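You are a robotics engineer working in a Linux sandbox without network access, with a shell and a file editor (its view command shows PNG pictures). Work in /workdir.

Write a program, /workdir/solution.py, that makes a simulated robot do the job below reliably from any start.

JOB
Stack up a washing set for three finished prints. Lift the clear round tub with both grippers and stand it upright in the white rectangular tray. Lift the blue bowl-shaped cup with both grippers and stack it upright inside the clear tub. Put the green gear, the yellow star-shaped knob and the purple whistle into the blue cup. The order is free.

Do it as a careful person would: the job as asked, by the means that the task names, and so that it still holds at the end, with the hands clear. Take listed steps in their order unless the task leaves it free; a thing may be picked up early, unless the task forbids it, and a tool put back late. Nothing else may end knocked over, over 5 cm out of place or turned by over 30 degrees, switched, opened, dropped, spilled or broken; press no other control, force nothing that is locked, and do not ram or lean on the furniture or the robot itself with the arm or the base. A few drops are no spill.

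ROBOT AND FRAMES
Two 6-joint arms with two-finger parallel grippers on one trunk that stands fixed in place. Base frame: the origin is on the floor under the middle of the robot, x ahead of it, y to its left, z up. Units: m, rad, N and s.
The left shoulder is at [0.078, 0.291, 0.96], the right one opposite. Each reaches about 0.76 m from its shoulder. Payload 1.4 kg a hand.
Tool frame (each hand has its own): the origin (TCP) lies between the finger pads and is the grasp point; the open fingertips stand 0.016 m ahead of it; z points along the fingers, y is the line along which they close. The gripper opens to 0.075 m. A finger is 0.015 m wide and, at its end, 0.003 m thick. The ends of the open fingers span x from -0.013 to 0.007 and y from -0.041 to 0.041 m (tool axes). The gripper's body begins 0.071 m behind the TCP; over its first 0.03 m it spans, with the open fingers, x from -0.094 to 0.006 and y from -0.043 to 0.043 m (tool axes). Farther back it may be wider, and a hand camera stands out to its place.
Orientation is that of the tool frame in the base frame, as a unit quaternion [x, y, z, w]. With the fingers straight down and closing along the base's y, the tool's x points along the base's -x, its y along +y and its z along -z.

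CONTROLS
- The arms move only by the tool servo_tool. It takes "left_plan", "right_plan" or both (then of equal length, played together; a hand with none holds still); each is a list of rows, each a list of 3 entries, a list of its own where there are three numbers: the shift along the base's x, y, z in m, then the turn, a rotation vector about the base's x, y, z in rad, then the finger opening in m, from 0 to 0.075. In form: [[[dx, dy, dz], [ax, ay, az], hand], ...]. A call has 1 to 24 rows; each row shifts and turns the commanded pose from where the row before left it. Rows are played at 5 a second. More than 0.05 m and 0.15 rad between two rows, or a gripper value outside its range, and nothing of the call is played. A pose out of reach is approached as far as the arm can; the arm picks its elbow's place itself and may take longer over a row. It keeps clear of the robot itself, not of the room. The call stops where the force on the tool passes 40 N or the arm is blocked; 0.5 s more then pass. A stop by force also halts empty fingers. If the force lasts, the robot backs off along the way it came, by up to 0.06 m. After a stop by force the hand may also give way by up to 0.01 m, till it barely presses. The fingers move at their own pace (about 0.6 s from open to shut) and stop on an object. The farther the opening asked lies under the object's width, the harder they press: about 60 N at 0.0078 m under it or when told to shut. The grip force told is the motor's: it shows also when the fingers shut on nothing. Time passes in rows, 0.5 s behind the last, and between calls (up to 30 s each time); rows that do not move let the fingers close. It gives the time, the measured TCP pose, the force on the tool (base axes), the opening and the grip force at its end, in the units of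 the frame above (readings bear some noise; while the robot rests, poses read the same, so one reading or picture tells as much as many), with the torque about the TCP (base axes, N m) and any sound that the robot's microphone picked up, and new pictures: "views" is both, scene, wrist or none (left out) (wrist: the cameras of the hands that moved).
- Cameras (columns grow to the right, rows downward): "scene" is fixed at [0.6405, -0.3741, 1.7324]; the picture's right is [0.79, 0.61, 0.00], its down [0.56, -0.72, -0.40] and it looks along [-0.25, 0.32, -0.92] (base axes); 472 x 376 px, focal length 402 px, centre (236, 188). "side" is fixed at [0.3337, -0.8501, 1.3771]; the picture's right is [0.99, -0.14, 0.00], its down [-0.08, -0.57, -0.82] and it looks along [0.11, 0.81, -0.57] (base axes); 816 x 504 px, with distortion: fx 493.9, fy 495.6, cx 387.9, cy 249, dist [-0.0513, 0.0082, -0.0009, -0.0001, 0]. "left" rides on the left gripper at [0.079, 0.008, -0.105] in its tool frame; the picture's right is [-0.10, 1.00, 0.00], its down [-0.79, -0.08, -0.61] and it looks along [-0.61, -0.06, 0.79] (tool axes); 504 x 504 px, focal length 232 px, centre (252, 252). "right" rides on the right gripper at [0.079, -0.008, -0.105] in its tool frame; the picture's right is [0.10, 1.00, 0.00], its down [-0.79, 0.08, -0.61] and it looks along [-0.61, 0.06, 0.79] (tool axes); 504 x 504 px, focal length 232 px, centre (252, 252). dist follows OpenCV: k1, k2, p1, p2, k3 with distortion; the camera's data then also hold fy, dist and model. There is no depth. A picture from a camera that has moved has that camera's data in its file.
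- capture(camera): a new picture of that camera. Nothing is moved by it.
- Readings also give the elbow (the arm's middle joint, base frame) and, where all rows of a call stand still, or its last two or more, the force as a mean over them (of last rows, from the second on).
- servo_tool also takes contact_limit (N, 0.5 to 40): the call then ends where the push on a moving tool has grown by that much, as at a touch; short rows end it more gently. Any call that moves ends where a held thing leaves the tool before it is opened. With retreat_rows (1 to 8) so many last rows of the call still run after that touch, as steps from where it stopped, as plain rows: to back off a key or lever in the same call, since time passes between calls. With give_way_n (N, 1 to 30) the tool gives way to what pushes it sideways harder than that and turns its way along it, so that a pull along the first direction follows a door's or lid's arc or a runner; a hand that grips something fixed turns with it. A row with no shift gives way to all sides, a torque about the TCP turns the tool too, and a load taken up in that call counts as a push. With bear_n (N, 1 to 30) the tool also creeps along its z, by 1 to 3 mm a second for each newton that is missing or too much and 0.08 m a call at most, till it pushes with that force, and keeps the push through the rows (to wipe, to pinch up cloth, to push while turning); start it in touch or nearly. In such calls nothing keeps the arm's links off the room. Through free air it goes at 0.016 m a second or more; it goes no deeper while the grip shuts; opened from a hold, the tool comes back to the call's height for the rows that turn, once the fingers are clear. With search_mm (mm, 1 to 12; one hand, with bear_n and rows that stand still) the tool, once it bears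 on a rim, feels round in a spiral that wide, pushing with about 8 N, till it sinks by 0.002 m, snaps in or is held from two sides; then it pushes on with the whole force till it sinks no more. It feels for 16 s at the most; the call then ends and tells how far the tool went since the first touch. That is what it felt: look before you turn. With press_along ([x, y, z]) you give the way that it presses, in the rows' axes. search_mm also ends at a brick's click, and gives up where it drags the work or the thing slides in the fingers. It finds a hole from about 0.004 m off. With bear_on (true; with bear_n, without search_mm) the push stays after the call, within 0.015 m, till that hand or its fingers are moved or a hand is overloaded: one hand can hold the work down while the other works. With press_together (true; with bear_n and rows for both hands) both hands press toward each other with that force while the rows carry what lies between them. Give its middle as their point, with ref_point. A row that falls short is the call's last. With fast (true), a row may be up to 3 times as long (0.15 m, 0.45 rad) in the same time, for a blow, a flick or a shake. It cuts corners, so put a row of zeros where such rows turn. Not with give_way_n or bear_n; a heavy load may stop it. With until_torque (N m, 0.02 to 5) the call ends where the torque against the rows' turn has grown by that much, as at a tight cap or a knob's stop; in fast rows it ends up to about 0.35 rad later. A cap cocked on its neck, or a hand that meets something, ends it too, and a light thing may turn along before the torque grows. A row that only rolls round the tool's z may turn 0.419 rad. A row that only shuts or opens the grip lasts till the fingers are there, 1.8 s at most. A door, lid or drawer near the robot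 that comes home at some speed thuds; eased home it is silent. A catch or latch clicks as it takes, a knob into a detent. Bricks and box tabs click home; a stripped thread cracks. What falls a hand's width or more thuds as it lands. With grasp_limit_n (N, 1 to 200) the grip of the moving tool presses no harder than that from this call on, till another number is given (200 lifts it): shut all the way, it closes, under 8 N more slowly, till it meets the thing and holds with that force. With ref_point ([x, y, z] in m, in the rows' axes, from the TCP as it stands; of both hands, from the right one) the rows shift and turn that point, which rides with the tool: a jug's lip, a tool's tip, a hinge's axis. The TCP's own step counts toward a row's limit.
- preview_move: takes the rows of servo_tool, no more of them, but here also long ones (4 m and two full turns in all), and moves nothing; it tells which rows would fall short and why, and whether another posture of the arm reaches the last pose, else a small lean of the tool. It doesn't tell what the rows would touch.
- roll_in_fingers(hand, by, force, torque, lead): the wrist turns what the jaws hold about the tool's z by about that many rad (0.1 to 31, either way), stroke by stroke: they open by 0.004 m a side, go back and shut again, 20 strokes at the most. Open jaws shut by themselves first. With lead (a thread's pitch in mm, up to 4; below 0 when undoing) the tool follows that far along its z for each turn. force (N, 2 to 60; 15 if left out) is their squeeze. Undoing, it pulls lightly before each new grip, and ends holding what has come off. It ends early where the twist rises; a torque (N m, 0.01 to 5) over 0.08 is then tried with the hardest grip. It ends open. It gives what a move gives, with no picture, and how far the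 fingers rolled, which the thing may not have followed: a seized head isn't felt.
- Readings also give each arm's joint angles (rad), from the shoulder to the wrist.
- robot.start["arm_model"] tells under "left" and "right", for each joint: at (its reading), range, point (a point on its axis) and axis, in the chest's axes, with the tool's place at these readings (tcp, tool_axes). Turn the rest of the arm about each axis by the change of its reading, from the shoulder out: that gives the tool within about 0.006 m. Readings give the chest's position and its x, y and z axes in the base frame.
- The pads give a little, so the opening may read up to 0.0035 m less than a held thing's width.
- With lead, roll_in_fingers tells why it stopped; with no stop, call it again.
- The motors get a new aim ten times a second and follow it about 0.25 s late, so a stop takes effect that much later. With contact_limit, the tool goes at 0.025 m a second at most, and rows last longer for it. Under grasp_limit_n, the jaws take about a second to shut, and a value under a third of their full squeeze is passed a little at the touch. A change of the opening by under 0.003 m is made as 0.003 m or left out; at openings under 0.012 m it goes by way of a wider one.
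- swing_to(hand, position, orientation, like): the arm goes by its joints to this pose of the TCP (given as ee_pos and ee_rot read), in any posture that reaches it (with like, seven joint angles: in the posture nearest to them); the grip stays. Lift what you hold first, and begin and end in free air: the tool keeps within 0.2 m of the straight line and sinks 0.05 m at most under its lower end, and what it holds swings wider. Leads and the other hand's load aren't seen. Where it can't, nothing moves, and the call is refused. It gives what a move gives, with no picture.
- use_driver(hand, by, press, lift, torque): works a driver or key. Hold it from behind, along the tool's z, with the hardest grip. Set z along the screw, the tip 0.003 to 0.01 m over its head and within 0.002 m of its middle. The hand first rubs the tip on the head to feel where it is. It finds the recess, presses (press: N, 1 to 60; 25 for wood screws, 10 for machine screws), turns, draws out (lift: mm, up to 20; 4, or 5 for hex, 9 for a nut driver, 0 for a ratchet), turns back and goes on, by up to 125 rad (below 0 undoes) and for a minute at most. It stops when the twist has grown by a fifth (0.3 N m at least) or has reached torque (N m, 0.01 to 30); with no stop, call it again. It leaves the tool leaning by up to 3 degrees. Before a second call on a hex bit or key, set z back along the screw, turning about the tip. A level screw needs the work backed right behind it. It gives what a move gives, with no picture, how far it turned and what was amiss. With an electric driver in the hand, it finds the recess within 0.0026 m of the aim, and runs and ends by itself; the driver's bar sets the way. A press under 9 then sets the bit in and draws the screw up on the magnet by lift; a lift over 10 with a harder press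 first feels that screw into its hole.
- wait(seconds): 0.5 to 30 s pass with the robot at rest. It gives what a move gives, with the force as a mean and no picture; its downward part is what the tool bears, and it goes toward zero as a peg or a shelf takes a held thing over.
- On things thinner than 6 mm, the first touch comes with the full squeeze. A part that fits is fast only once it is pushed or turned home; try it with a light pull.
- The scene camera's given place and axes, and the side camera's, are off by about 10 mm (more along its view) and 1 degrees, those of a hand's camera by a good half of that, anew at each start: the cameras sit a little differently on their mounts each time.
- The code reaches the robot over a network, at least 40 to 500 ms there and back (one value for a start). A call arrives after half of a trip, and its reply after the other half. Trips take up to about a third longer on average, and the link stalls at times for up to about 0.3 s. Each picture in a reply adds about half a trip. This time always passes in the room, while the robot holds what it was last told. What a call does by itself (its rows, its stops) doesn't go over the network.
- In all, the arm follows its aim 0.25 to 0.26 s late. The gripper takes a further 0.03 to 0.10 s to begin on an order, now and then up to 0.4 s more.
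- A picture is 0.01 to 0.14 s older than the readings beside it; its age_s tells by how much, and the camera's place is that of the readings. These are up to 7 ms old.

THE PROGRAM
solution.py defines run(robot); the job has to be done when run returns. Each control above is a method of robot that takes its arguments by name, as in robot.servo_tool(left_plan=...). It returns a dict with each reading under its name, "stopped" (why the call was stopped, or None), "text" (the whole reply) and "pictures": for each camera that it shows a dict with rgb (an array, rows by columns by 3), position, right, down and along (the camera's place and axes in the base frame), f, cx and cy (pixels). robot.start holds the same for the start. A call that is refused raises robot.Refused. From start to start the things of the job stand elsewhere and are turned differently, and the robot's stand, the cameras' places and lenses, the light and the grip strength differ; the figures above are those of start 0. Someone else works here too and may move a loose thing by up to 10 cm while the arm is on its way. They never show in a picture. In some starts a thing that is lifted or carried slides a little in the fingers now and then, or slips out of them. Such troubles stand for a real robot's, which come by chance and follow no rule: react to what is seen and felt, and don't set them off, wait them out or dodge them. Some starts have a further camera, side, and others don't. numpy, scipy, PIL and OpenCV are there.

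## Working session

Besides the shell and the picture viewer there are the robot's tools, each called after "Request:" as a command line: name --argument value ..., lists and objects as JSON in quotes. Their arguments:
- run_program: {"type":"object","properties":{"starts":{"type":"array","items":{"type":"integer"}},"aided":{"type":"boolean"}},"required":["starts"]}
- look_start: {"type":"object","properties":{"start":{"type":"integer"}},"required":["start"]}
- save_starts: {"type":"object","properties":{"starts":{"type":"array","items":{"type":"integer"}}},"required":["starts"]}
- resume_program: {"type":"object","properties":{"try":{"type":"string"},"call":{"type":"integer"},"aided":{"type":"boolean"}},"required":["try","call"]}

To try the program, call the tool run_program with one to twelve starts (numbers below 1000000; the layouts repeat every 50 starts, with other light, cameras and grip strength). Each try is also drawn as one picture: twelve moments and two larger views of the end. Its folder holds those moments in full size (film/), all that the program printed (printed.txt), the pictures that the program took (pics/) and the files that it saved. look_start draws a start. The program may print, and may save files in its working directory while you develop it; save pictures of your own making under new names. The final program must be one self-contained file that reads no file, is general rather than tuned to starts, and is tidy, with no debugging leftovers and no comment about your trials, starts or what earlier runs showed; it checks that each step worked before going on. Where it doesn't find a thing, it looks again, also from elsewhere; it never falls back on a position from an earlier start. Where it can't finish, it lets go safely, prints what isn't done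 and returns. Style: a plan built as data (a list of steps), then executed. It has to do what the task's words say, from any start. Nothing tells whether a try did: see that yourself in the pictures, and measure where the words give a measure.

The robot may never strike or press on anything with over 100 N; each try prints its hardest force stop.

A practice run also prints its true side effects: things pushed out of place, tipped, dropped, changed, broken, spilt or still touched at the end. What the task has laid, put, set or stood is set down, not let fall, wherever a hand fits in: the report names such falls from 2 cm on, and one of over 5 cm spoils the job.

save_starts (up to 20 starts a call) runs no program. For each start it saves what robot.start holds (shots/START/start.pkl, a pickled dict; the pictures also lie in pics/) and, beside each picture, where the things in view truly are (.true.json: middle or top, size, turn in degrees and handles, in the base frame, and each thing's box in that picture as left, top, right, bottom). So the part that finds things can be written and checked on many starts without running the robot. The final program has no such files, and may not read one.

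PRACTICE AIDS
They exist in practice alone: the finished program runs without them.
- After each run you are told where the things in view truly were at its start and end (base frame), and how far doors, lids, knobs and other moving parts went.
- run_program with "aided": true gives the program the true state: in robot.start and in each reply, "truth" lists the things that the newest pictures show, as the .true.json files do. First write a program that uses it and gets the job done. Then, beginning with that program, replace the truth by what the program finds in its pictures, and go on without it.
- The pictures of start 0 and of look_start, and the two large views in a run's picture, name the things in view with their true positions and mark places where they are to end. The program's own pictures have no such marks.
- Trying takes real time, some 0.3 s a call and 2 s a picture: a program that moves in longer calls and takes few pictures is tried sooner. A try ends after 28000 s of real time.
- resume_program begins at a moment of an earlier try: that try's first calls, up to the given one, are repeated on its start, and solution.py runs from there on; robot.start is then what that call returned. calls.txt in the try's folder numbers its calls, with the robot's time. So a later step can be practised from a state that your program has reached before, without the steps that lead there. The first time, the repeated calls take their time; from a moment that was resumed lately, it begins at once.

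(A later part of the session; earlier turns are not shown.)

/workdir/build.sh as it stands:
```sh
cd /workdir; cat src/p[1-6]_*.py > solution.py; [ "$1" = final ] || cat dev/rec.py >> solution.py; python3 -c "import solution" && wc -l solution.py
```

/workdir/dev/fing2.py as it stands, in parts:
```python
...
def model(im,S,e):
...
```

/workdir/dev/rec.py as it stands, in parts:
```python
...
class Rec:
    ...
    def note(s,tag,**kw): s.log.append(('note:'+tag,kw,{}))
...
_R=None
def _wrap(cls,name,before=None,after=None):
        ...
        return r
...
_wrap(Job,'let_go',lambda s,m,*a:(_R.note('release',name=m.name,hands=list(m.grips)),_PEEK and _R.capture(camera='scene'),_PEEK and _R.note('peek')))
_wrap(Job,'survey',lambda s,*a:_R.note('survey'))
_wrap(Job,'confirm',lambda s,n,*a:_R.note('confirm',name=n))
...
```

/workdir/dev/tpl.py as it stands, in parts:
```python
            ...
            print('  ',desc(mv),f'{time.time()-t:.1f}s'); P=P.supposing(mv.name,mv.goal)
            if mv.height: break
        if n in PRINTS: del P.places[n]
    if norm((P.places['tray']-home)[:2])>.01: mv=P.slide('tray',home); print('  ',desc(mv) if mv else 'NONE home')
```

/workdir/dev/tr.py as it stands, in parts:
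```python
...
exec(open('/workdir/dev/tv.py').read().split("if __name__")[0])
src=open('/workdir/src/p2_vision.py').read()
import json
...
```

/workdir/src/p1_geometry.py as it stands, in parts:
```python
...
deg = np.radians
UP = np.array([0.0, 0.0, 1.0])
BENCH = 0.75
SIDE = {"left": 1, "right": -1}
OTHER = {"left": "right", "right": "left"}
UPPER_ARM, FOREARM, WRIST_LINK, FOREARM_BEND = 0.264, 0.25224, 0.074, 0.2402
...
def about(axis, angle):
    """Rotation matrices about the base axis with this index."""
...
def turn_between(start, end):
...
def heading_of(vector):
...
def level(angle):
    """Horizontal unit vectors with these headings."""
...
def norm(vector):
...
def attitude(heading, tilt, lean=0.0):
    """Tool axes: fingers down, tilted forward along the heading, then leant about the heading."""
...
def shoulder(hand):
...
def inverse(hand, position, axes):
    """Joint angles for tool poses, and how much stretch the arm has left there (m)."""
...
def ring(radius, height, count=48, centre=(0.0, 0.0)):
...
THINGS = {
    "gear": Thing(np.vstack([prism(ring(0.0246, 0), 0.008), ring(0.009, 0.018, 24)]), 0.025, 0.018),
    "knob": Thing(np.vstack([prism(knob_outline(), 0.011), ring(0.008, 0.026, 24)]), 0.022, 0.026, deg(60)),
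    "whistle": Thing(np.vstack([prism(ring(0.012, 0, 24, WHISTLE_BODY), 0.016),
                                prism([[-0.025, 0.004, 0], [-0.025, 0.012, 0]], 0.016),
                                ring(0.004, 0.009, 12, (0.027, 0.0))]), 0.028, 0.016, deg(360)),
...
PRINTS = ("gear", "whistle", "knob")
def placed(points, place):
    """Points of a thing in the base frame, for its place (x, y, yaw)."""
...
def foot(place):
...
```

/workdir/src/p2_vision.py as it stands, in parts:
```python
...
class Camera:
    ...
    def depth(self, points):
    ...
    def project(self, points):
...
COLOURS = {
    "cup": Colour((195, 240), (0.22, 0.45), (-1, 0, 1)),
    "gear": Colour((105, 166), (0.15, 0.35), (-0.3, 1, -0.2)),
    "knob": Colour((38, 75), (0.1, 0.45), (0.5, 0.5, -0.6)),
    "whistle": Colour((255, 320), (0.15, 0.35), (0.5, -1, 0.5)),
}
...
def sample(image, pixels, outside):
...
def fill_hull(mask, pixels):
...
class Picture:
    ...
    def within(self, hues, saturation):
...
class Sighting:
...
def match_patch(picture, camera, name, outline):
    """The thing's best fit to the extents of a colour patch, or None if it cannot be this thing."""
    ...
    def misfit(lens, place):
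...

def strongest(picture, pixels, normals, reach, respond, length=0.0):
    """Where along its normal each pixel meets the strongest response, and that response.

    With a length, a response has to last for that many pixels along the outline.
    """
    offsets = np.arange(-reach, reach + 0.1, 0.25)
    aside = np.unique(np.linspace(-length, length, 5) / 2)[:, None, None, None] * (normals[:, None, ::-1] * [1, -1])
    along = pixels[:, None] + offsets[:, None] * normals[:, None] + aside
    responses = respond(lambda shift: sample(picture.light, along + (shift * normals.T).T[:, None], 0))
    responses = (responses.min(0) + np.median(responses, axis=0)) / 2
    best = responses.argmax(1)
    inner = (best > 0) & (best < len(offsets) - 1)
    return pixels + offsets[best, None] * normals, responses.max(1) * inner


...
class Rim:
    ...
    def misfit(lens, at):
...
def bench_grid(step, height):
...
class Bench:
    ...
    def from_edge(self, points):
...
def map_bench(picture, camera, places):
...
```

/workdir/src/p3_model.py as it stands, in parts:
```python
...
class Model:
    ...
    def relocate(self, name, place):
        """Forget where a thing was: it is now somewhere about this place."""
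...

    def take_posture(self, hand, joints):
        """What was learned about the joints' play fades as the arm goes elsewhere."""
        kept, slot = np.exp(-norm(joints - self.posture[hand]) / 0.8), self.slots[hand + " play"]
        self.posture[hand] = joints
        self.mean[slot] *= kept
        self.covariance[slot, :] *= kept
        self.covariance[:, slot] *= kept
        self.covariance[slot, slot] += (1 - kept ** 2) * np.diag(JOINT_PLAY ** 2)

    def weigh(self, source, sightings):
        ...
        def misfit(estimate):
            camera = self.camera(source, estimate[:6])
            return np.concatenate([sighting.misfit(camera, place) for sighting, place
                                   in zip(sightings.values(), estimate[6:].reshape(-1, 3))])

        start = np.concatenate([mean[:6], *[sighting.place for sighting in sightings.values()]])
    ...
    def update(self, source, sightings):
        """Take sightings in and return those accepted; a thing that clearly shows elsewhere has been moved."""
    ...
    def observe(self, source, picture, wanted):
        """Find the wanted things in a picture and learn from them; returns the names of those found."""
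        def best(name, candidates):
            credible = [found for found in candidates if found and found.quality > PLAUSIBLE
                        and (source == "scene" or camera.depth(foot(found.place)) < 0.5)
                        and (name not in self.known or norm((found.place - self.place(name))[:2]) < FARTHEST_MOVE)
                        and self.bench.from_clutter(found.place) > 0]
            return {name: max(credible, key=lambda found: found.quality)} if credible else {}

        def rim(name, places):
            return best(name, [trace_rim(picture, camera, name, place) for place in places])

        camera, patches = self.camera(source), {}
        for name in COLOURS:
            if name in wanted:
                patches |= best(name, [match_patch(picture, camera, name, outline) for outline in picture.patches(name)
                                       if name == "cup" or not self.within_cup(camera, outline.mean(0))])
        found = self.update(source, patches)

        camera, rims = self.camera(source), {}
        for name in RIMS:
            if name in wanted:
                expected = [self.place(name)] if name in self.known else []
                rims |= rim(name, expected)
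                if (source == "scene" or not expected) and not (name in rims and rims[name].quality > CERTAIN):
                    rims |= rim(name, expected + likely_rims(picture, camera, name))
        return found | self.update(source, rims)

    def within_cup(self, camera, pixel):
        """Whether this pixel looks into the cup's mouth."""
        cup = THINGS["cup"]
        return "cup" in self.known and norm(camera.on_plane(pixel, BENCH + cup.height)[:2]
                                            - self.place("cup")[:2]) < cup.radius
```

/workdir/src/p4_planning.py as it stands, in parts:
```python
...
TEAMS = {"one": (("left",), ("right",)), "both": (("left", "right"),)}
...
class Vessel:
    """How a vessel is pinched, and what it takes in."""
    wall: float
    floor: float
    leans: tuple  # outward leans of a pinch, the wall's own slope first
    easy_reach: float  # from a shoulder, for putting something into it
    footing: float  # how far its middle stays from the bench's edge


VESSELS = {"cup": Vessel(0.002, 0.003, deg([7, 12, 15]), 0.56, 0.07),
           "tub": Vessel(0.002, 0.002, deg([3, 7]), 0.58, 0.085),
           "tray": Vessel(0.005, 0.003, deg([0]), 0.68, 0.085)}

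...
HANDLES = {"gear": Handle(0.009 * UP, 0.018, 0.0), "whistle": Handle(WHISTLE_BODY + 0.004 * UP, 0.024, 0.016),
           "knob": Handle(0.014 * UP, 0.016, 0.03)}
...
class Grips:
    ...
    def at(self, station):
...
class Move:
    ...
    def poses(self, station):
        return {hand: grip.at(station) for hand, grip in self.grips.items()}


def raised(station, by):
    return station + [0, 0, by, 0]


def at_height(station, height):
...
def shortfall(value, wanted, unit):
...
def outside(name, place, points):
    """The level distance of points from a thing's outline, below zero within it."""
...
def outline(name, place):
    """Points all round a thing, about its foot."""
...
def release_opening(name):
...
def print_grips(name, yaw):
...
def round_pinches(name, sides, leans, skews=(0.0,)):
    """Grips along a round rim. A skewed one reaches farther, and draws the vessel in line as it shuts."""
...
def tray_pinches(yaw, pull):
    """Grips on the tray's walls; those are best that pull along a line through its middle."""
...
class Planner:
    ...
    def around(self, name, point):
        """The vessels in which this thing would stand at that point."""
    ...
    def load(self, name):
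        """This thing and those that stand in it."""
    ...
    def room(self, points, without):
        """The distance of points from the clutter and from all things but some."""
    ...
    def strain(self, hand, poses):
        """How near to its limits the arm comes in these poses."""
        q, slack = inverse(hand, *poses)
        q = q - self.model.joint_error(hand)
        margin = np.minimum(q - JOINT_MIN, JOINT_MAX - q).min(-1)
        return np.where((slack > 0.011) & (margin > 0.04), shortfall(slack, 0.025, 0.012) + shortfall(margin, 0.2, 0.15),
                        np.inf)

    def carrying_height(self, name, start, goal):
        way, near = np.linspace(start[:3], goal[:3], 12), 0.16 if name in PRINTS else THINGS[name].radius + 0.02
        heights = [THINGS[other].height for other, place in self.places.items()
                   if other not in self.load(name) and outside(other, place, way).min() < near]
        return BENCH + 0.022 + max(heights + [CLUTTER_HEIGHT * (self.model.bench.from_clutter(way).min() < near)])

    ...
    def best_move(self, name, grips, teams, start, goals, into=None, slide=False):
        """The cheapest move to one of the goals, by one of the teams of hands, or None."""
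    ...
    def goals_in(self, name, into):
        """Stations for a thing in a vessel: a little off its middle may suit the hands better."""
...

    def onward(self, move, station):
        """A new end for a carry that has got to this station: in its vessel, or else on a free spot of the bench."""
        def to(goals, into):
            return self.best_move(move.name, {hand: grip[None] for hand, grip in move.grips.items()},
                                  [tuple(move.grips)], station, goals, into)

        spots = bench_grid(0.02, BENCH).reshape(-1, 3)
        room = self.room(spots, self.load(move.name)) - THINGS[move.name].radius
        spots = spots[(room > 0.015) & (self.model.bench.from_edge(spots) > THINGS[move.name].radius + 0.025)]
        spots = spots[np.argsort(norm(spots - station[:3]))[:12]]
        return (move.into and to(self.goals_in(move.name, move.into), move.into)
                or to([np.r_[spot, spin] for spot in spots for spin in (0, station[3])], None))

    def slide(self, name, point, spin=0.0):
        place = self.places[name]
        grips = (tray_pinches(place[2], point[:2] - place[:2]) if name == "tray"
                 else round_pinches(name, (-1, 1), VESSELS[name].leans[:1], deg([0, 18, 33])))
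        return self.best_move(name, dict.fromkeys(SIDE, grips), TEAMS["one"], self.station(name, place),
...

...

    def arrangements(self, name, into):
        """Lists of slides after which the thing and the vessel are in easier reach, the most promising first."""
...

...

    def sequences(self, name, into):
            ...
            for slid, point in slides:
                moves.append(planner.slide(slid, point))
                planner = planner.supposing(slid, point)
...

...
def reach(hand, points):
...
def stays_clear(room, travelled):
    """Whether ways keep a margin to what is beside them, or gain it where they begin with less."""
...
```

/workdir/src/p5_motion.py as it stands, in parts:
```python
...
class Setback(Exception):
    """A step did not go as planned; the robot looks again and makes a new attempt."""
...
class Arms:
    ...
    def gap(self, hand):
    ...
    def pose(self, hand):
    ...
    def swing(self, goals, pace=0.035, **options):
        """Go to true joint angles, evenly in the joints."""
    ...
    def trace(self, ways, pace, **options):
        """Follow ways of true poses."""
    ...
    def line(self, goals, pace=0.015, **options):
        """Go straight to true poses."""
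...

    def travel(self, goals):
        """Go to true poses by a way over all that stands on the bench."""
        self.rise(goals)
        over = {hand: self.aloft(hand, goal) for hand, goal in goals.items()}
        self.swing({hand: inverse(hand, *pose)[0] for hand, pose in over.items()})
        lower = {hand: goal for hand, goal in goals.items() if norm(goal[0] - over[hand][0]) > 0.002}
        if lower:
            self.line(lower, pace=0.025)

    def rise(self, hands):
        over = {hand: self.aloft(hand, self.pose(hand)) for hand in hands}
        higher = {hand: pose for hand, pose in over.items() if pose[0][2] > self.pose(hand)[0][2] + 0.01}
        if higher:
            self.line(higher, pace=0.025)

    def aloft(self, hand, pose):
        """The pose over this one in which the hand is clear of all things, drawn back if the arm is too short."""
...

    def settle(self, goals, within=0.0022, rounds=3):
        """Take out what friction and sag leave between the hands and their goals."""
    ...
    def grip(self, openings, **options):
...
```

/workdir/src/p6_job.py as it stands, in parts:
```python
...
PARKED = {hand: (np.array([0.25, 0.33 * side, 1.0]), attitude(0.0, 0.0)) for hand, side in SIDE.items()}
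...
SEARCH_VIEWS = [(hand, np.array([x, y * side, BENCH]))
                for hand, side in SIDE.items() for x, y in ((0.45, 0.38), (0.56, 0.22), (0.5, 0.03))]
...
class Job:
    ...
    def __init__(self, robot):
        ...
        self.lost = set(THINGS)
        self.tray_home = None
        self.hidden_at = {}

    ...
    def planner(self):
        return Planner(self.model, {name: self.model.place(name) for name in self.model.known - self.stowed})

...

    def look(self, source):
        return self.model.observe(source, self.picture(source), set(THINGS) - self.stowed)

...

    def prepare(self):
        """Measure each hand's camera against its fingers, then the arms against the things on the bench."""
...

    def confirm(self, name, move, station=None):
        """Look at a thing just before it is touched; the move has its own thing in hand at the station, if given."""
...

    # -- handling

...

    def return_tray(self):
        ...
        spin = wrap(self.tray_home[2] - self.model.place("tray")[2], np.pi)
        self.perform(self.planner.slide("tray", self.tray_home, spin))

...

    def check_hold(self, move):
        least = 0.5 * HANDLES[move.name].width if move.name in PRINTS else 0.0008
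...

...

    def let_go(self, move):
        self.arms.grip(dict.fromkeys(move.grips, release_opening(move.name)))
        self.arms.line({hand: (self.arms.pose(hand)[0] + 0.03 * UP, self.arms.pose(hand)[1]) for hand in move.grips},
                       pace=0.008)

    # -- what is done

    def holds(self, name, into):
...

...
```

```bash
cd /workdir && python3 - <<'EOF'
p='/workdir/src/p4_planning.py'; s=open(p).read()
a=s.index("        return np.where((slack > 0.011)"); b=s.index("    def carrying_height")
s=s[:a]+'''        cost = shortfall(slack, 0.025, 0.012) + shortfall(slack, 0.012, 0.004) + shortfall(margin, 0.2, 0.15)
        return np.where((slack > 0.003) & (q[..., 2] > FOREARM_BEND + deg(8)) & (margin > 0.04), cost, np.inf)

'''+s[b:]
s=s.replace('''        return {hand: grip.at(station) for hand, grip in self.grips.items()}
''','''        return {hand: grip.at(station) for hand, grip in self.grips.items()}

    def station(self, hand, position, axes):
        """Where the thing is when this hand holds it in that pose."""
        spin = turn_between(self.grips[hand].axes, axes)[2]
        return np.r_[position - about(2, spin) @ self.grips[hand].offsets, spin]
''')
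a=s.index("    def onward("); b=s.index("    def slide(self")
s=s[:a]+'''    def onward(self, move, station, into):
        """A new end for a carry that has got to this station: in a vessel, or with None on a free spot of the bench."""
        goals = self.goals_in(move.name, into) if into else self.free_spots(move.name, station)
        return self.best_move(move.name, {hand: grip[None] for hand, grip in move.grips.items()},
                              [tuple(move.grips)], station, goals, into)

    def free_spots(self, name, near):
        spots, radius = bench_grid(0.02, BENCH).reshape(-1, 3), THINGS[name].radius
        spots = spots[(self.room(spots, self.load(name)) > radius + 0.02)
                      & (self.model.bench.from_edge(spots) > radius + 0.025)]
        return [np.r_[spot, spin] for spot in spots[np.argsort(norm(spots - near[:3]))[:40]] for spin in (0, near[3])]

'''+s[b:]
open(p,'w').write(s)

p='/workdir/src/p3_model.py'; s=open(p).read()
s=s.replace('''            return np.concatenate([sighting.misfit(camera, place) for sighting, place
                                   in zip(sightings.values(), estimate[6:].reshape(-1, 3))])
''','''            parts = [sighting.misfit(camera, place)
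                     for sighting, place in zip(sightings.values(), estimate[6:].reshape(-1, 3))]
            # In the coarse scene picture an outline's size tells nothing about its distance.
            return np.concatenate([part - np.median(part) * (source == "scene") for part in parts])
''').replace("np.median(part)","part.mean()")
a=s.index("        camera, patches = self.camera(source), {}"); b=s.index("        camera, rims =")
s=s[:a]+'''        def patch(name, outlines):
            return best(name, [match_patch(picture, camera, name, outline) for outline in outlines if name in wanted])

        camera = self.camera(source)
        patches = patch("cup", picture.patches("cup"))
        mouth = cup_mouth(picture, camera, patches["cup"].place if patches else self.place("cup"))
        for name in PRINTS:
            patches |= patch(name, [outline for outline in picture.patches(name) if sample(mouth, outline, 0).mean() < 0.5])
        found = self.update(source, patches)

'''+s[b:]
s=s[:s.index("    def within_cup")].rstrip()+"\n\n\n"
s=s.replace('''    def take_posture''','''    def forget(self, name):
        self.known.discard(name)

    def take_posture''')
open(p,'w').write(s)

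p='/workdir/src/p2_vision.py'; s=open(p).read()
s=s.replace('''def strongest(''','''def cup_mouth(picture, camera, place):
    """The pixels that look into a cup at this place."""
    mouth, rim = np.zeros(picture.light.shape, np.uint8), foot(place) + ring(THINGS["cup"].radius, THINGS["cup"].height)
    if camera.depth(rim).min() > 0.02:
        fill_hull(mouth, camera.project(rim))
    return mouth


def share_in_cup(picture, camera, place, name):
    """The share of the cup's mouth that has this print's colour."""
    mouth = cup_mouth(picture, camera, place)
    coloured = picture.within(COLOURS[name].hues, 0.25) * mouth * (picture.hidden == 0)
    return cv2.morphologyEx(np.uint8(coloured), cv2.MORPH_OPEN, np.ones((3, 3))).sum() / max(mouth.sum(), 400)


def strongest(''')
open(p,'w').write(s)

p='/workdir/src/p6_job.py'; s=open(p).read()
a=s.index("    def look(self, source)"); b=s.index("    def prepare")
s=s[:a]+'''    def take_stock(self, source):
        """Look for what is lost; a print that is not on the bench may show in the cup. Returns the picture."""
        picture = self.picture(source)
        found = self.model.observe(source, picture, set(THINGS) - (set() if source == "scene" else self.stowed))
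        self.stowed -= found
        self.lost -= found
        for name in self.lost & set(PRINTS):
            if "cup" in found and share_in_cup(picture, self.model.camera(source), self.model.place("cup"), name) > 0.02:
                self.stowed.add(name)
                self.lost.remove(name)
                self.model.forget(name)
        # Against the white tray the clear tub hardly shows, but the cup that stands in it does.
        if "tub" in self.lost and self.nested and "cup" in found and "tray" not in self.lost:
            cup, tub = self.model.place("cup"), self.model.place("tub")
            if outside("tray", self.model.place("tray"), cup) < -THINGS["cup"].radius:
                self.model.relocate("tub", tub if norm((tub - cup)[:2]) < 0.016 else cup)
                self.lost.remove("tub")
        return picture

    def look_from_above(self, hand, point):
        self.park(OTHER[hand])
        heading = heading_of(point - shoulder(hand))
        position = shoulder(hand) + level(heading) * min(reach(hand, point), 0.5)
        self.arms.travel({hand: (position, attitude(heading, deg(20)))})
        self.take_stock(hand)

    def park(self, *hands):
        away = {hand: PARKED[hand] for hand in hands if norm(self.arms.pose(hand)[0] - PARKED[hand][0]) > 0.04}
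        if away:
            self.arms.travel(away)

    def survey(self, views=()):
        """Find all things from the scene camera, and look for those that it misses with the hands' cameras."""
        self.park(*SIDE)
        self.lost = set(THINGS) - self.stowed
        picture = self.take_stock("scene")
        for view in views:
            self.look_from_above(*view)
        last_seen = [foot(self.model.place(name)) for name in self.lost if self.model.place(name).any()]
        for view in [(min(SIDE, key=lambda hand: reach(hand, point)), point) for point in last_seen] + SEARCH_VIEWS:
            if self.lost:
                self.look_from_above(*view)
        self.park(*SIDE)
        if not self.lost:
            self.model.bench = map_bench(picture, self.model.camera("scene"), self.planner.places)
        if not self.lost & {"cup", "tub"}:
            self.nested = self.holds("cup", "tub")

'''+s[b:]
s=s.replace('''        self.tray_home = None
''','''        self.nested = False  # the cup was last seen in the tub
        self.tray_home = None
''').replace("for name in self.model.known - self.stowed}","for name in THINGS if name in self.model.known}")
a=s.index("    def confirm"); b=s.index("    # -- handling")
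s=s[:a]+'''    def confirm(self, name, move):
        """Look at a thing just before it is touched: the move's own thing, or with that in hand, its vessel."""
        held, wanted = None, set(THINGS) - self.stowed
        if name != move.name:
            station = self.station(move)
            held = placed(THINGS[move.name].corners, station[[0, 1, 3]] + self.model.place(move.name) * [0, 0, 1])
            held, wanted = held + (station[2] - BENCH) * UP, wanted - set(self.planner.load(move.name))
        found = set()
        for source in [*move.grips, "scene"]:
            if source != "scene" or name not in found:
                found |= self.model.observe(source, self.picture(source, held), wanted)
        place = self.model.place(name)
        if name not in found and norm((self.hidden_at.get(name, np.inf) - place)[:2]) > 0.015:
            self.hidden_at[name] = place
            raise Setback(f"the {name} does not show where it was")

'''+s[b:]
a=s.index("    def check_hold"); b=s.index("    def let_go")
s=s[:a]+'''    def holding(self, move):
        """The grips of the move that have something between their fingers."""
        least = 0.4 * HANDLES[move.name].width if move.name in PRINTS else 0.0008
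        return {hand: grip for hand, grip in move.grips.items() if self.arms.gap(hand) > least}

    def check_hold(self, move):
        if len(self.holding(move)) < len(move.grips):
            raise Setback(f"the {move.name} is not held")

    def station(self, move):
        """Where the thing in hand is."""
        return np.mean([move.station(hand, *self.arms.pose(hand)) for hand in move.grips], axis=0)

    def shift(self, move, end, pace):
        """Take the thing in hand straight to a station."""
        def way(grip):
            return lambda t: grip.at(start + t[:, None] * (end - start))

        start = self.station(move)
        self.arms.trace({hand: way(grip) for hand, grip in move.grips.items()}, pace)
        self.check_hold(move)

    def record(self, move):
        """The thing, and all in it, has been taken to where the hands are."""
        station = self.station(move)
        change = np.r_[station[:2] - self.model.place(move.name)[:2], station[3] - move.start[3]]
        for name in self.planner.load(move.name):
            self.model.relocate(name, self.model.place(name) + change)

    def slide(self, move):
        try:
            self.shift(move, raised(move.goal, -0.002), pace=0.01)
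        finally:
            self.record(move)

    def carry(self, move):
        try:
            self.shift(move, at_height(move.start, move.height), pace=0.012)
            self.arms.settle(move.poses(at_height(move.start, move.height)), within=0.005)
            self.set_down(self.bring_over(move))
        except Setback:
            self.put_aside(move)
            raise
        finally:
            self.record(move)
            if move.name in PRINTS:
                self.model.forget(move.name)

    def bring_over(self, move):
        """Carry the thing over its vessel; returns the move as it fits what the hands see from there."""
        for _ in range(3):
            planned = self.model.place(move.into)
            self.shift(move, at_height(move.goal, move.height), pace=0.018)
            self.confirm(move.into, move)
            change = (self.model.place(move.into) - planned)[:2]
            if norm(change) < 0.015:
                return replace(move, goal=move.goal + [*change, 0, 0])
            move = self.planner.onward(move, self.station(move), move.into)
            if move is None:
                break
        raise Setback("its vessel has moved")

    def set_down(self, move):
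        over, down = at_height(move.goal, move.height - 0.005), raised(move.goal, -0.002)
        self.shift(move, over, pace=0.012)
        self.arms.settle(move.poses(over))
        self.shift(move, down, pace=0.01)
        self.arms.settle(move.poses(down), within=0.004, rounds=1)
        if self.station(move)[2] > down[2] + 0.02:
            raise Setback(f"the {move.name} met something on its way down")

    def put_aside(self, move):
        """Set what is still held down on a free spot of the bench."""
        holding = self.holding(move)
        if holding:
            for hand in set(move.grips) - set(holding):
                self.arms.rise([hand], by=0.05)
                self.park(hand)
            move = replace(move, grips=holding)
            self.shift(move, at_height(self.station(move), move.height), pace=0.012)
            aside = self.planner.onward(move, self.station(move), None)
            self.set_down(aside or replace(move, goal=move.start))

'''+s[b:]
a=s.index("    def let_go"); b=s.index("    # -- what is done")
s=s[:a]+'''    def let_go(self, move):
        self.arms.grip(dict.fromkeys(move.grips, release_opening(move.name)))
        self.arms.rise(move.grips, by=0.03)

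'''+s[b:]
open(p,'w').write(s)

p='/workdir/src/p5_motion.py'; s=open(p).read()
a=s.index("    def travel"); b=s.index("    def aloft")
s=s[:a]+'''    def travel(self, goals):
        """Go to true poses by a way over all that stands on the bench."""
        def vertically(ends):
            ends = {hand: end for hand, end in ends.items() if norm(end[0] - self.pose(hand)[0]) > 0.008}
            if ends:
                self.line(ends, pace=0.025)

        vertically({hand: self.aloft(hand, self.pose(hand)) for hand in goals})
        self.swing({hand: inverse(hand, *self.aloft(hand, goal))[0] for hand, goal in goals.items()})
        vertically(goals)

    def rise(self, hands, by):
        self.line({hand: (self.pose(hand)[0] + by * UP, self.pose(hand)[1]) for hand in hands}, pace=0.008)

'''+s[b:]
open(p,'w').write(s)
p='/workdir/dev/rec.py'; s=open(p).read()
s=s.replace("_wrap(Job,'survey'","_wrap(Job,'record',None,lambda s,r,m:_R.note('record',places={n:s.model.place(n) for n in s.planner.load(m.name)},name=m.name))\n_wrap(Job,'survey'")
open(p,'w').write(s)
EOF
python3 dev/tpl.py 1; sh build.sh
```

```text
start 1
   slide cup [0.807 0.162]->[0.665 0.125] z0 T0 ['l h-30 t65 l7'] c25.0 0.4s
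   carry gear [0.713 0.226]->[0.665 0.125] z46 T0 ['l h-10 t45 l0'] c56.9 0.7s
   carry whistle [0.574 0.091]->[0.665 0.125] z30 T22 ['l h-40 t35 l0'] c6.2 0.1s
   carry knob [ 0.616 -0.011]->[0.665 0.125] z41 T0 ['l h-30 t45 l0'] c1.6 0.1s
   slide cup [0.665 0.125]->[0.545 0.095] z0 T0 ['l h-60 t40 l7'] c0.8 2.4s
   slide tub [ 0.736 -0.006]->[ 0.56 -0.04] z0 T0 ['r h0 t65 l3'] c5.5 2.0s
   carry cup [0.545 0.095]->[ 0.565 -0.04 ] z21 T15 ['l h-30 t35 l-7', 'r h-7 t35 l12'] c14.1 2.9s
   slide tray [ 0.664 -0.238]->[ 0.56  -0.265] z0 T0 ['r h83 t35 l0'] c4.8 1.5s
   carry tub [ 0.56 -0.04]->[ 0.564 -0.23 ] z8 T0 ['l h-22 t65 l-7', 'r h-7 t25 l3'] c4.4 0.3s
   slide tray [ 0.56  -0.265]->[ 0.664 -0.238] z0 T0 ['r h83 t35 l0'] c1.6
1574 solution.py
```

```bash
cd /workdir && python3 - <<'EOF'
p='/workdir/src/p4_planning.py'; s=open(p).read()
s=s.replace('''    footing: float  # how far its middle stays from the bench's edge
''','').replace("0.56, 0.07)","0.56)").replace("0.58, 0.085)","0.58)").replace("0.68, 0.085)","0.68)")
a=s.index("    def slide(self"); b=s.index("    def arrangements")
s=s[:a]+'''    def bring(self, name, point, spin=0.0):
        """One hand takes a thing to another point of the bench: a print is carried, a vessel slid."""
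        place = self.places[name]
        grips = (print_grips(name, place[2]) if name in PRINTS
                 else tray_pinches(place[2], point[:2] - place[:2]) if name == "tray"
                 else round_pinches(name, (-1, 1), VESSELS[name].leans[:1], deg([0, 18, 33])))
        return self.best_move(name, dict.fromkeys(SIDE, grips), TEAMS["one"], self.station(name, place),
                              [self.station(name, point, spin)], slide=name in VESSELS)

    def sites(self, name, without):
        """Where a thing stands, and the points to which a straight way over the bench is free."""
        here = foot(self.places[name])
        if self.around(name, here):
            return here[None]
        grid = bench_grid(0.015, BENCH).reshape(-1, 3)
        grid = grid[self.well_on_bench(name, grid) & (grid[:, 0] > 0.42) & (norm(grid - here) > 0.025)
                    & (np.max([reach(hand, grid) for hand in SIDE], axis=0) < 0.76)]
        ways = np.linspace(here, grid, 14)
        room = self.room(ways[:, :, None] + outline(name, self.places[name]), self.load(name) + without).min(-1)
        return np.vstack([here, grid[stays_clear(room, norm(ways - here))]])

    def well_on_bench(self, name, points):
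        return self.model.bench.from_edge(points) > min(THINGS[name].radius + 0.025, 0.085)

'''+s[b:]
s=s.replace('''        spots, radius = bench_grid(0.02, BENCH).reshape(-1, 3), THINGS[name].radius
        spots = spots[(self.room(spots, self.load(name)) > radius + 0.02)
                      & (self.model.bench.from_edge(spots) > radius + 0.025)]
''','''        spots = bench_grid(0.02, BENCH).reshape(-1, 3)
        spots = spots[(self.room(spots, self.load(name)) > THINGS[name].radius + 0.02) & self.well_on_bench(name, spots)]
''')
s=s.replace("planner.slide(slid, point)","planner.bring(slid, point)")
open(p,'w').write(s)
p='/workdir/src/p6_job.py'; s=open(p).read()
s=s.replace('self.planner.slide("tray"','self.planner.bring("tray"').replace("self.set_down(self.bring_over(move))","self.set_down(self.bring_over(move) if move.into else move)")
open(p,'w').write(s)
EOF
sed -i 's/P.slide(/P.bring(/; s/if mv.height: break/if mv.into: break/' dev/tpl.py; python3 dev/tpl.py 1 7; sh build.sh
```

```text
start 1
   carry gear [0.713 0.226]->[0.56 0.26] z0 T0 ['l h-10 t45 l0'] c2.2 0.7s
   slide cup [0.807 0.162]->[0.605 0.17 ] z0 T0 ['l h7 t65 l-7'] c24.7 0.6s
   carry gear [0.56 0.26]->[0.605 0.17 ] z9 T0 ['l h-40 t30 l0'] c0.5 0.1s
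   carry whistle [0.574 0.091]->[0.609 0.171] z23 T0 ['l h-20 t25 l0'] c0.5 0.1s
   carry knob [ 0.616 -0.011]->[0.605 0.17 ] z41 T0 ['l h-30 t45 l0'] c1.6 0.1s
   slide cup [0.605 0.17 ]->[0.53  0.095] z0 T0 ['l h-90 t20 l7'] c0.0 2.6s
   slide tub [ 0.736 -0.006]->[ 0.56 -0.04] z0 T0 ['r h0 t65 l3'] c5.5 2.0s
   carry cup [0.53  0.095]->[ 0.565 -0.04 ] z20 T30 ['l h-22 t30 l-12', 'r h0 t35 l7'] c11.1 2.9s
   slide tray [ 0.664 -0.238]->[ 0.56  -0.265] z0 T0 ['r h83 t35 l0'] c4.8 1.5s
   carry tub [ 0.56 -0.04]->[ 0.564 -0.23 ] z8 T0 ['l h-22 t65 l-7', 'r h-7 t25 l3'] c4.4 0.3s
   slide tray [ 0.56  -0.265]->[ 0.664 -0.238] z0 T0 ['r h83 t35 l0'] c1.6
start 7
   carry gear [ 0.51  -0.039]->[0.654 0.241] z21 T0 ['l h-10 t35 l0'] c6.9 0.1s
   carry whistle [0.478 0.151]->[0.654 0.241] z26 T22 ['l h-40 t35 l0'] c1.3 0.1s
   slide cup [0.654 0.241]->[0.53 0.02] z0 T0 ['l h-60 t30 l7'] c0.2 0.5s
   carry knob [ 0.569 -0.166]->[0.53 0.02] z33 T0 ['r h30 t30 l0'] c0.2 0.1s
   slide cup [0.53 0.02]->[0.53 0.08] z0 T0 ['l h-90 t20 l7'] c0.0 2.6s
   slide tub [ 0.67 -0.11]->[ 0.56  -0.055] z0 T0 ['r h-30 t45 l3'] c1.2 2.4s
   carry cup [0.53 0.08]->[ 0.565 -0.055] z20 T15 ['l h-30 t35 l-7', 'r h-7 t30 l12'] c14.3 3.0s
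   slide tray [ 0.574 -0.311]->[ 0.56  -0.235] z0 T0 ['r h4 t15 l0'] c0.0 1.5s
   carry tub [ 0.56  -0.055]->[ 0.525 -0.238] z3 T15 ['l h-38 t60 l-3', 'r h-22 t20 l3'] c3.2 0.4s
   slide tray [ 0.56  -0.235]->[ 0.574 -0.311] z0 T0 ['r h4 t25 l0'] c4.3
1577 solution.py
```

Request:
run_program --starts '[0,1,2,3,4,5,6,7]' --aided true

```text
start 0: the program ran to its end; ended at 1176 s after 619 calls; force stops 0; side effects: ready knob1 is still touched; picture: runs/013_start0/film.png
truly, at the start (base frame, m): wash tub middle [0.542, 0.003, 0.795], turned -92.0 degrees; done output tray top [0.535, -0.38, 0.753], turned -1.0 degrees; weighing cup middle [0.573, 0.177, 0.78], turned -165.0 degrees; wash tub top [0.542, 0.003, 0.752], turned -92.0 degrees; printed gear middle [0.437, 0.086, 0.759], turned 88.0 degrees; printed knob middle [0.462, -0.137, 0.763], turned -32.0 degrees; printed whistle middle [0.458, 0.194, 0.758], turned -35.0 degrees; output tray middle [0.535, -0.38, 0.77], turned -1.0 degrees; desiccant pod middle [0.671, -0.205, 0.781], turned 80.0 degrees; ball bearing middle [0.662, -0.065, 0.753], turned 0.0 degrees; ball bearing middle [0.666, -0.015, 0.753], turned 0.0 degrees
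truly, at the end (base frame, m): wash tub middle [0.563, -0.373, 0.799], turned -92.0 degrees; done output tray top [0.541, -0.377, 0.753], turned 0.0 degrees; weighing cup middle [0.577, 0.146, 0.78], turned -139.0 degrees; wash tub top [0.563, -0.373, 0.756], turned -92.0 degrees; printed gear middle [0.577, 0.153, 0.763], turned 121.0 degrees; printed knob middle [0.247, 0.33, 0.991], turned 19.0 degrees; printed whistle middle [0.573, 0.132, 0.77], turned -17.0 degrees; output tray middle [0.541, -0.377, 0.77], turned 0.0 degrees
truly, parts that move: red roller wheel crush rib slides from 0 (shut) to 6 (open) mm: 0 at the start, 0 to 0 on the way, 0 at the end; white roller wheel crush rib slides from 0 (shut) to 6 (open) mm: 0 at the start, 0 to 0 on the way, 0 at the end; insert press power switch turns from -7 (shut) to 7 (open) degrees: -7 at the start, -7 to -7 on the way, -7 at the end; hot air gun trigger slides from 0 (shut) to 6 (open) mm: -0 at the start, -0 to -0 on the way, -0 at the end; yellow housing pilot wall slides from 0 (shut) to 6 (open) mm: 0 at the start, 0 to 0 on the way, 0 at the end
put the knob into the cup: not found: knob
put the knob into the cup: not found: knob
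put the knob into the cup: not found: knob
put the knob into the cup: not found: knob
put the knob into the cup: not found: knob
put the knob into the cup: not found: knob
stand the tub in the tray: not found: tub
stand the tub in the tray: not found: tub
stand the tub in the tray: not found: tub
stand the tub in the tray: not found: tub
stand the tub in the tray: not found: tub
Not done: put the knob into the cup; stack the cup in the tub; stand the tub in the tray
cpu 55

start 1: the program ran to its end; ended at 425 s after 230 calls; force stops 0; side effects: none; picture: runs/013_start1/film.png
truly, at the start (base frame, m): wash tub middle [0.73, 0.003, 0.795], turned -102.0 degrees; done output tray top [0.658, -0.232, 0.753], turned 83.0 degrees; weighing cup middle [0.8, 0.173, 0.78], turned -86.0 degrees; wash tub top [0.73, 0.003, 0.752], turned -102.0 degrees; printed gear middle [0.705, 0.237, 0.759], turned 54.0 degrees; printed knob middle [0.607, -0.002, 0.763], turned -123.0 degrees; printed whistle middle [0.566, 0.1, 0.758], turned 146.0 degrees
truly, at the end (base frame, m): wash tub middle [0.658, -0.203, 0.799], turned -95.0 degrees; done output tray top [0.651, -0.237, 0.753], turned 83.0 degrees; weighing cup middle [0.665, -0.201, 0.788], turned -84.0 degrees; wash tub top [0.658, -0.203, 0.756], turned -95.0 degrees; printed gear middle [0.662, -0.205, 0.771], turned 60.0 degrees; printed knob middle [0.653, -0.211, 0.793], turned -130.0 degrees; printed whistle middle [0.679, -0.191, 0.78], turned 135.0 degrees
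truly, parts that move: hot air gun trigger slides from 0 (shut) to 6 (open) mm: -0 at the start, -0 to -0 on the way, -0 at the end; red roller wheel crush rib slides from 0 (shut) to 6 (open) mm: 0 at the start, 0 to 0 on the way, 0 at the end; insert press power switch turns from -7 (shut) to 7 (open) degrees: -7 at the start, -7 to -7 on the way, -7 at the end; filament dryer material dial turns from 0 (shut) to 120 (open) degrees: 0 at the start, 0 to 0 on the way, 0 at the end; white roller wheel crush rib slides from 0 (shut) to 6 (open) mm: 0 at the start, 0 to 0 on the way, 0 at the end
The washing set is stacked.
cpu 22

start 2: the program ran to its end; ended at 287 s after 163 calls; force stops 0; side effects: none; picture: runs/013_start2/film.png
truly, at the start (base frame, m): wash tub middle [0.697, 0.006, 0.795], turned -176.0 degrees; done output tray top [0.547, -0.234, 0.753], turned 105.0 degrees; weighing cup middle [0.664, 0.175, 0.78], turned 169.0 degrees; wash tub top [0.697, 0.006, 0.752], turned -176.0 degrees; printed gear middle [0.526, 0.063, 0.759], turned 62.0 degrees; printed knob middle [0.501, -0.01, 0.763], turned 108.0 degrees; printed whistle middle [0.559, 0.197, 0.758], turned -124.0 degrees; output tray middle [0.547, -0.234, 0.77], turned 105.0 degrees
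truly, at the end (base frame, m): wash tub middle [0.55, -0.205, 0.799], turned -177.0 degrees; done output tray top [0.547, -0.234, 0.753], turned 105.0 degrees; weighing cup middle [0.554, -0.206, 0.788], turned -168.0 degrees; wash tub top [0.55, -0.205, 0.756], turned -177.0 degrees; printed gear middle [0.552, -0.207, 0.771], turned 80.0 degrees; printed knob middle [0.554, -0.208, 0.809], turned 120.0 degrees; printed whistle middle [0.557, -0.205, 0.788], turned -130.0 degrees; output tray middle [0.547, -0.234, 0.77], turned 105.0 degrees
truly, parts that move: hot air gun trigger slides from 0 (shut) to 6 (open) mm: -0 at the start, -0 to -0 on the way, -0 at the end; yellow housing pilot wall slides from 0 (shut) to 6 (open) mm: 0 at the start, 0 to 0 on the way, 0 at the end; white roller wheel crush rib slides from 0 (shut) to 6 (open) mm: 0 at the start, 0 to 0 on the way, 0 at the end; red roller wheel crush rib slides from 0 (shut) to 6 (open) mm: 0 at the start, 0 to 0 on the way, 0 at the end
The washing set is stacked.
cpu 15

start 3: the program ran to its end; ended at 288 s after 164 calls; force stops 0; side effects: none; picture: runs/013_start3/film.png
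truly, at the start (base frame, m): wash tub middle [0.607, -0.041, 0.795], turned -45.0 degrees; done output tray top [0.358, -0.088, 0.753], turned 160.0 degrees; weighing cup middle [0.652, 0.135, 0.78], turned 52.0 degrees; wash tub top [0.607, -0.041, 0.752], turned -45.0 degrees; printed gear middle [0.505, 0.125, 0.759], turned 176.0 degrees; printed knob middle [0.542, 0.033, 0.763], turned -40.0 degrees; printed whistle middle [0.585, 0.258, 0.758], turned -109.0 degrees; hot air gun trigger middle [0.347, -0.463, 0.875], slid to -0.0 (shut 0.0, open 0.006); hot air gun middle [0.345, -0.465, 0.85], turned 125.0 degrees; stringy tower middle [0.198, -0.551, 0.778], turned -45.0 degrees; stringy rocket middle [0.279, -0.626, 0.787], turned -45.0 degrees; spool scale tare button middle [0.353, -0.671, 0.769], slid to -0.0 (shut 0.0, open 0.002); output tray middle [0.358, -0.088, 0.77], turned 160.0 degrees; hotend nozzle middle [0.533, -0.377, 0.772], turned -42.0 degrees; nozzle cleaner plunger middle [0.633, -0.491, 0.986], slid to -0.0 (shut 0.0, open 0.044); hotend nozzle middle [0.546, -0.348, 0.772], turned -60.0 degrees
truly, at the end (base frame, m): wash tub middle [0.385, -0.102, 0.799], turned -44.0 degrees; done output tray top [0.358, -0.088, 0.753], turned 160.0 degrees; weighing cup middle [0.39, -0.107, 0.788], turned 50.0 degrees; wash tub top [0.385, -0.102, 0.756], turned -44.0 degrees; printed gear middle [0.391, -0.106, 0.771], turned 170.0 degrees; printed knob middle [0.402, -0.096, 0.792], turned -36.0 degrees; printed whistle middle [0.375, -0.119, 0.783], turned -37.0 degrees; hot air gun trigger middle [0.347, -0.463, 0.875], slid to -0.0 (shut 0.0, open 0.006); hot air gun middle [0.345, -0.465, 0.85], turned 125.0 degrees; stringy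 tower middle [0.198, -0.551, 0.778], turned -45.0 degrees; output tray middle [0.358, -0.088, 0.77], turned 160.0 degrees; stringy rocket middle [0.279, -0.626, 0.787], turned -45.0 degrees; hotend nozzle middle [0.533, -0.377, 0.772], turned -42.0 degrees; hotend nozzle middle [0.546, -0.348, 0.772], turned -60.0 degrees; nozzle tray middle [0.55, -0.352, 0.759], turned -133.0 degrees; hotend nozzle middle [0.568, -0.328, 0.772], turned 170.0 degrees
truly, parts that move: hot air gun trigger slides from 0 (shut) to 6 (open) mm: -0 at the start, -0 to -0 on the way, -0 at the end; spool scale tare button slides from 0 (shut) to 2 (open) mm: -0 at the start, -0 to -0 on the way, -0 at the end; nozzle cleaner plunger slides from 0 (shut) to 44 (open) mm: -0 at the start, -0 to -0 on the way, -0 at the end; arbor press lever turns from 0 (shut) to 112 (open) degrees: 0 at the start, 0 to 0 on the way, 0 at the end; white roller wheel crush rib slides from 0 (shut) to 6 (open) mm: 0 at the start, 0 to 0 on the way, 0 at the end; red roller wheel crush rib slides from 0 (shut) to 6 (open) mm: 0 at the start, 0 to 0 on the way, 0 at the end
The washing set is stacked.
cpu 17

start 4: the program ran to its end; ended at 353 s after 187 calls; force stops 0; side effects: none; picture: runs/013_start4/film.png
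truly, at the start (base frame, m): wash tub middle [0.6, -0.076, 0.795], turned 0.0 degrees; done output tray top [0.511, -0.43, 0.753], turned -167.0 degrees; weighing cup middle [0.616, 0.064, 0.78], turned 19.0 degrees; wash tub top [0.6, -0.076, 0.752], turned 0.0 degrees; printed gear middle [0.488, 0.007, 0.759], turned 96.0 degrees; printed knob middle [0.5, -0.068, 0.763], turned -96.0 degrees; printed whistle middle [0.454, 0.171, 0.758], turned -162.0 degrees; output tray middle [0.511, -0.43, 0.77], turned -167.0 degrees
truly, at the end (base frame, m): wash tub middle [0.473, -0.431, 0.799], turned -7.0 degrees; done output tray top [0.509, -0.427, 0.753], turned -168.0 degrees; weighing cup middle [0.481, -0.434, 0.788], turned 37.0 degrees; wash tub top [0.473, -0.431, 0.756], turned -7.0 degrees; printed gear middle [0.482, -0.435, 0.771], turned 112.0 degrees; printed knob middle [0.483, -0.418, 0.79], turned -78.0 degrees; printed whistle middle [0.477, -0.444, 0.778], turned -177.0 degrees; output tray middle [0.509, -0.427, 0.77], turned -168.0 degrees
truly, parts that move: red roller wheel crush rib slides from 0 (shut) to 6 (open) mm: 0 at the start, 0 to 0 on the way, 0 at the end; insert press power switch turns from -7 (shut) to 7 (open) degrees: -7 at the start, -7 to -7 on the way, -7 at the end; white roller wheel crush rib slides from 0 (shut) to 6 (open) mm: 0 at the start, 0 to 0 on the way, 0 at the end; filament dryer material dial turns from 0 (shut) to 120 (open) degrees: 0 at the start, 0 to 0 on the way, 0 at the end; hot air gun trigger slides from 0 (shut) to 6 (open) mm: -0 at the start, -0 to -0 on the way, -0 at the end
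The washing set is stacked.
cpu 21

start 5: the program ran to its end; ended at 349 s after 191 calls; force stops 0; side effects: none; picture: runs/013_start5/film.png
truly, at the start (base frame, m): wash tub middle [0.687, -0.021, 0.795], turned 99.0 degrees; done output tray top [0.608, -0.357, 0.753], turned 36.0 degrees; weighing cup middle [0.651, 0.153, 0.78], turned 90.0 degrees; wash tub top [0.687, -0.021, 0.752], turned 99.0 degrees; printed gear middle [0.485, -0.038, 0.759], turned 55.0 degrees; printed knob middle [0.485, -0.132, 0.763], turned 27.0 degrees; printed whistle middle [0.546, 0.097, 0.758], turned -130.0 degrees; output tray middle [0.608, -0.357, 0.77], turned 36.0 degrees
truly, at the end (base frame, m): wash tub middle [0.578, -0.377, 0.799], turned 103.0 degrees; done output tray top [0.607, -0.352, 0.753], turned 37.0 degrees; weighing cup middle [0.581, -0.377, 0.788], turned 118.0 degrees; wash tub top [0.578, -0.377, 0.756], turned 103.0 degrees; printed gear middle [0.581, -0.378, 0.771], turned 81.0 degrees; printed knob middle [0.583, -0.378, 0.809], turned 59.0 degrees; printed whistle middle [0.584, -0.377, 0.788], turned -121.0 degrees; output tray middle [0.607, -0.352, 0.77], turned 37.0 degrees
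truly, parts that move: red roller wheel crush rib slides from 0 (shut) to 6 (open) mm: 0 at the start, 0 to 0 on the way, 0 at the end; white roller wheel crush rib slides from 0 (shut) to 6 (open) mm: 0 at the start, 0 to 0 on the way, 0 at the end; insert press power switch turns from -7 (shut) to 7 (open) degrees: -7 at the start, -7 to -7 on the way, -7 at the end; filament dryer material dial turns from 0 (shut) to 120 (open) degrees: 0 at the start, 0 to 0 on the way, 0 at the end; hot air gun trigger slides from 0 (shut) to 6 (open) mm: -0 at the start, -0 to -0 on the way, -0 at the end
The washing set is stacked.
cpu 19

start 6: the program ran to its end; ended at 284 s after 157 calls; force stops 0; side effects: none; picture: runs/013_start6/film.png
truly, at the start (base frame, m): wash tub middle [0.702, 0.058, 0.795], turned -3.0 degrees; done output tray top [0.59, -0.117, 0.753], turned 179.0 degrees; weighing cup middle [0.654, 0.337, 0.78], turned 0.0 degrees; wash tub top [0.702, 0.058, 0.752], turned -3.0 degrees; printed gear middle [0.458, 0.109, 0.759], turned 28.0 degrees; printed knob middle [0.569, 0.012, 0.763], turned -148.0 degrees; printed whistle middle [0.471, 0.185, 0.758], turned 82.0 degrees
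truly, at the end (base frame, m): wash tub middle [0.551, -0.118, 0.799], turned -10.0 degrees; done output tray top [0.59, -0.117, 0.753], turned 179.0 degrees; weighing cup middle [0.557, -0.11, 0.788], turned -8.0 degrees; wash tub top [0.551, -0.118, 0.756], turned -10.0 degrees; printed gear middle [0.556, -0.107, 0.771], turned 15.0 degrees; printed knob middle [0.558, -0.115, 0.809], turned -116.0 degrees; printed whistle middle [0.562, -0.112, 0.788], turned 148.0 degrees
truly, parts that move: hot air gun trigger slides from 0 (shut) to 6 (open) mm: -0 at the start, -0 to -0 on the way, -0 at the end; yellow housing pilot wall slides from 0 (shut) to 6 (open) mm: 0 at the start, 0 to 0 on the way, 0 at the end; teal housing pilot wall slides from 0 (shut) to 6 (open) mm: 0 at the start, 0 to 0 on the way, 0 at the end; red roller wheel crush rib slides from 0 (shut) to 6 (open) mm: 0 at the start, 0 to 0 on the way, 0 at the end; insert press power switch turns from -7 (shut) to 7 (open) degrees: -7 at the start, -7 to -7 on the way, -7 at the end; filament dryer material dial turns from 0 (shut) to 120 (open) degrees: 0 at the start, 0 to 0 on the way, 0 at the end; white roller wheel crush rib slides from 0 (shut) to 6 (open) mm: 0 at the start, 0 to 0 on the way, 0 at the end
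The washing set is stacked.
cpu 15

start 7: the program ran to its end; ended at 1051 s after 488 calls; force stops 0; side effects: none; picture: runs/013_start7/film.png
truly, at the start (base frame, m): wash tub middle [0.662, -0.12, 0.795], turned 176.0 degrees; done output tray top [0.563, -0.325, 0.753], turned 4.0 degrees; weighing cup middle [0.649, 0.233, 0.78], turned 98.0 degrees; wash tub top [0.662, -0.12, 0.752], turned 176.0 degrees; printed gear middle [0.5, -0.046, 0.759], turned -154.0 degrees; printed knob middle [0.557, -0.174, 0.763], turned -72.0 degrees; printed whistle middle [0.47, 0.146, 0.758], turned -45.0 degrees; output tray middle [0.563, -0.325, 0.77], turned 4.0 degrees
truly, at the end (base frame, m): wash tub middle [0.548, -0.063, 0.795], turned 175.0 degrees; done output tray top [0.569, -0.311, 0.753], turned 4.0 degrees; weighing cup middle [0.549, -0.062, 0.784], turned 106.0 degrees; wash tub top [0.548, -0.063, 0.752], turned 175.0 degrees; printed gear middle [0.553, -0.063, 0.767], turned -145.0 degrees; printed knob middle [0.559, -0.061, 0.805], turned -61.0 degrees; printed whistle middle [0.551, -0.065, 0.784], turned 0.0 degrees; output tray middle [0.569, -0.311, 0.77], turned 4.0 degrees
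truly, parts that move: red roller wheel crush rib slides from 0 (shut) to 6 (open) mm: 0 at the start, 0 to 0 on the way, 0 at the end; white roller wheel crush rib slides from 0 (shut) to 6 (open) mm: 0 at the start, 0 to 0 on the way, 0 at the end; insert press power switch turns from -7 (shut) to 7 (open) degrees: -7 at the start, -7 to -7 on the way, -7 at the end; filament dryer material dial turns from 0 (shut) to 120 (open) degrees: 0 at the start, 0 to 0 on the way, 0 at the end; hot air gun trigger slides from 0 (shut) to 6 (open) mm: -0 at the start, -0 to -0 on the way, -0 at the end
stack the cup in the tub: the tub does not show where it was
stand the tub in the tray: stopped in row 8 (right hand): the held thing left the tool; the commanded pose is now the measured one
put the knob into the cup: not found: cup
put the knob into the cup: not found: cup
put the knob into the cup: not found: cup
put the knob into the cup: not found: cup
put the knob into the cup: not found: cup
stack the cup in the tub: not found: tub, cup
stack the cup in the tub: not found: tub, cup
stand the tub in the tray: not found: tub
stand the tub in the tray: not found: tub
stand the tub in the tray: not found: tub
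stand the tub in the tray: not found: tub
stand the tub in the tray: not found: tub
Not done: stack the cup in the tub; stand the tub in the tray
cpu 39
```

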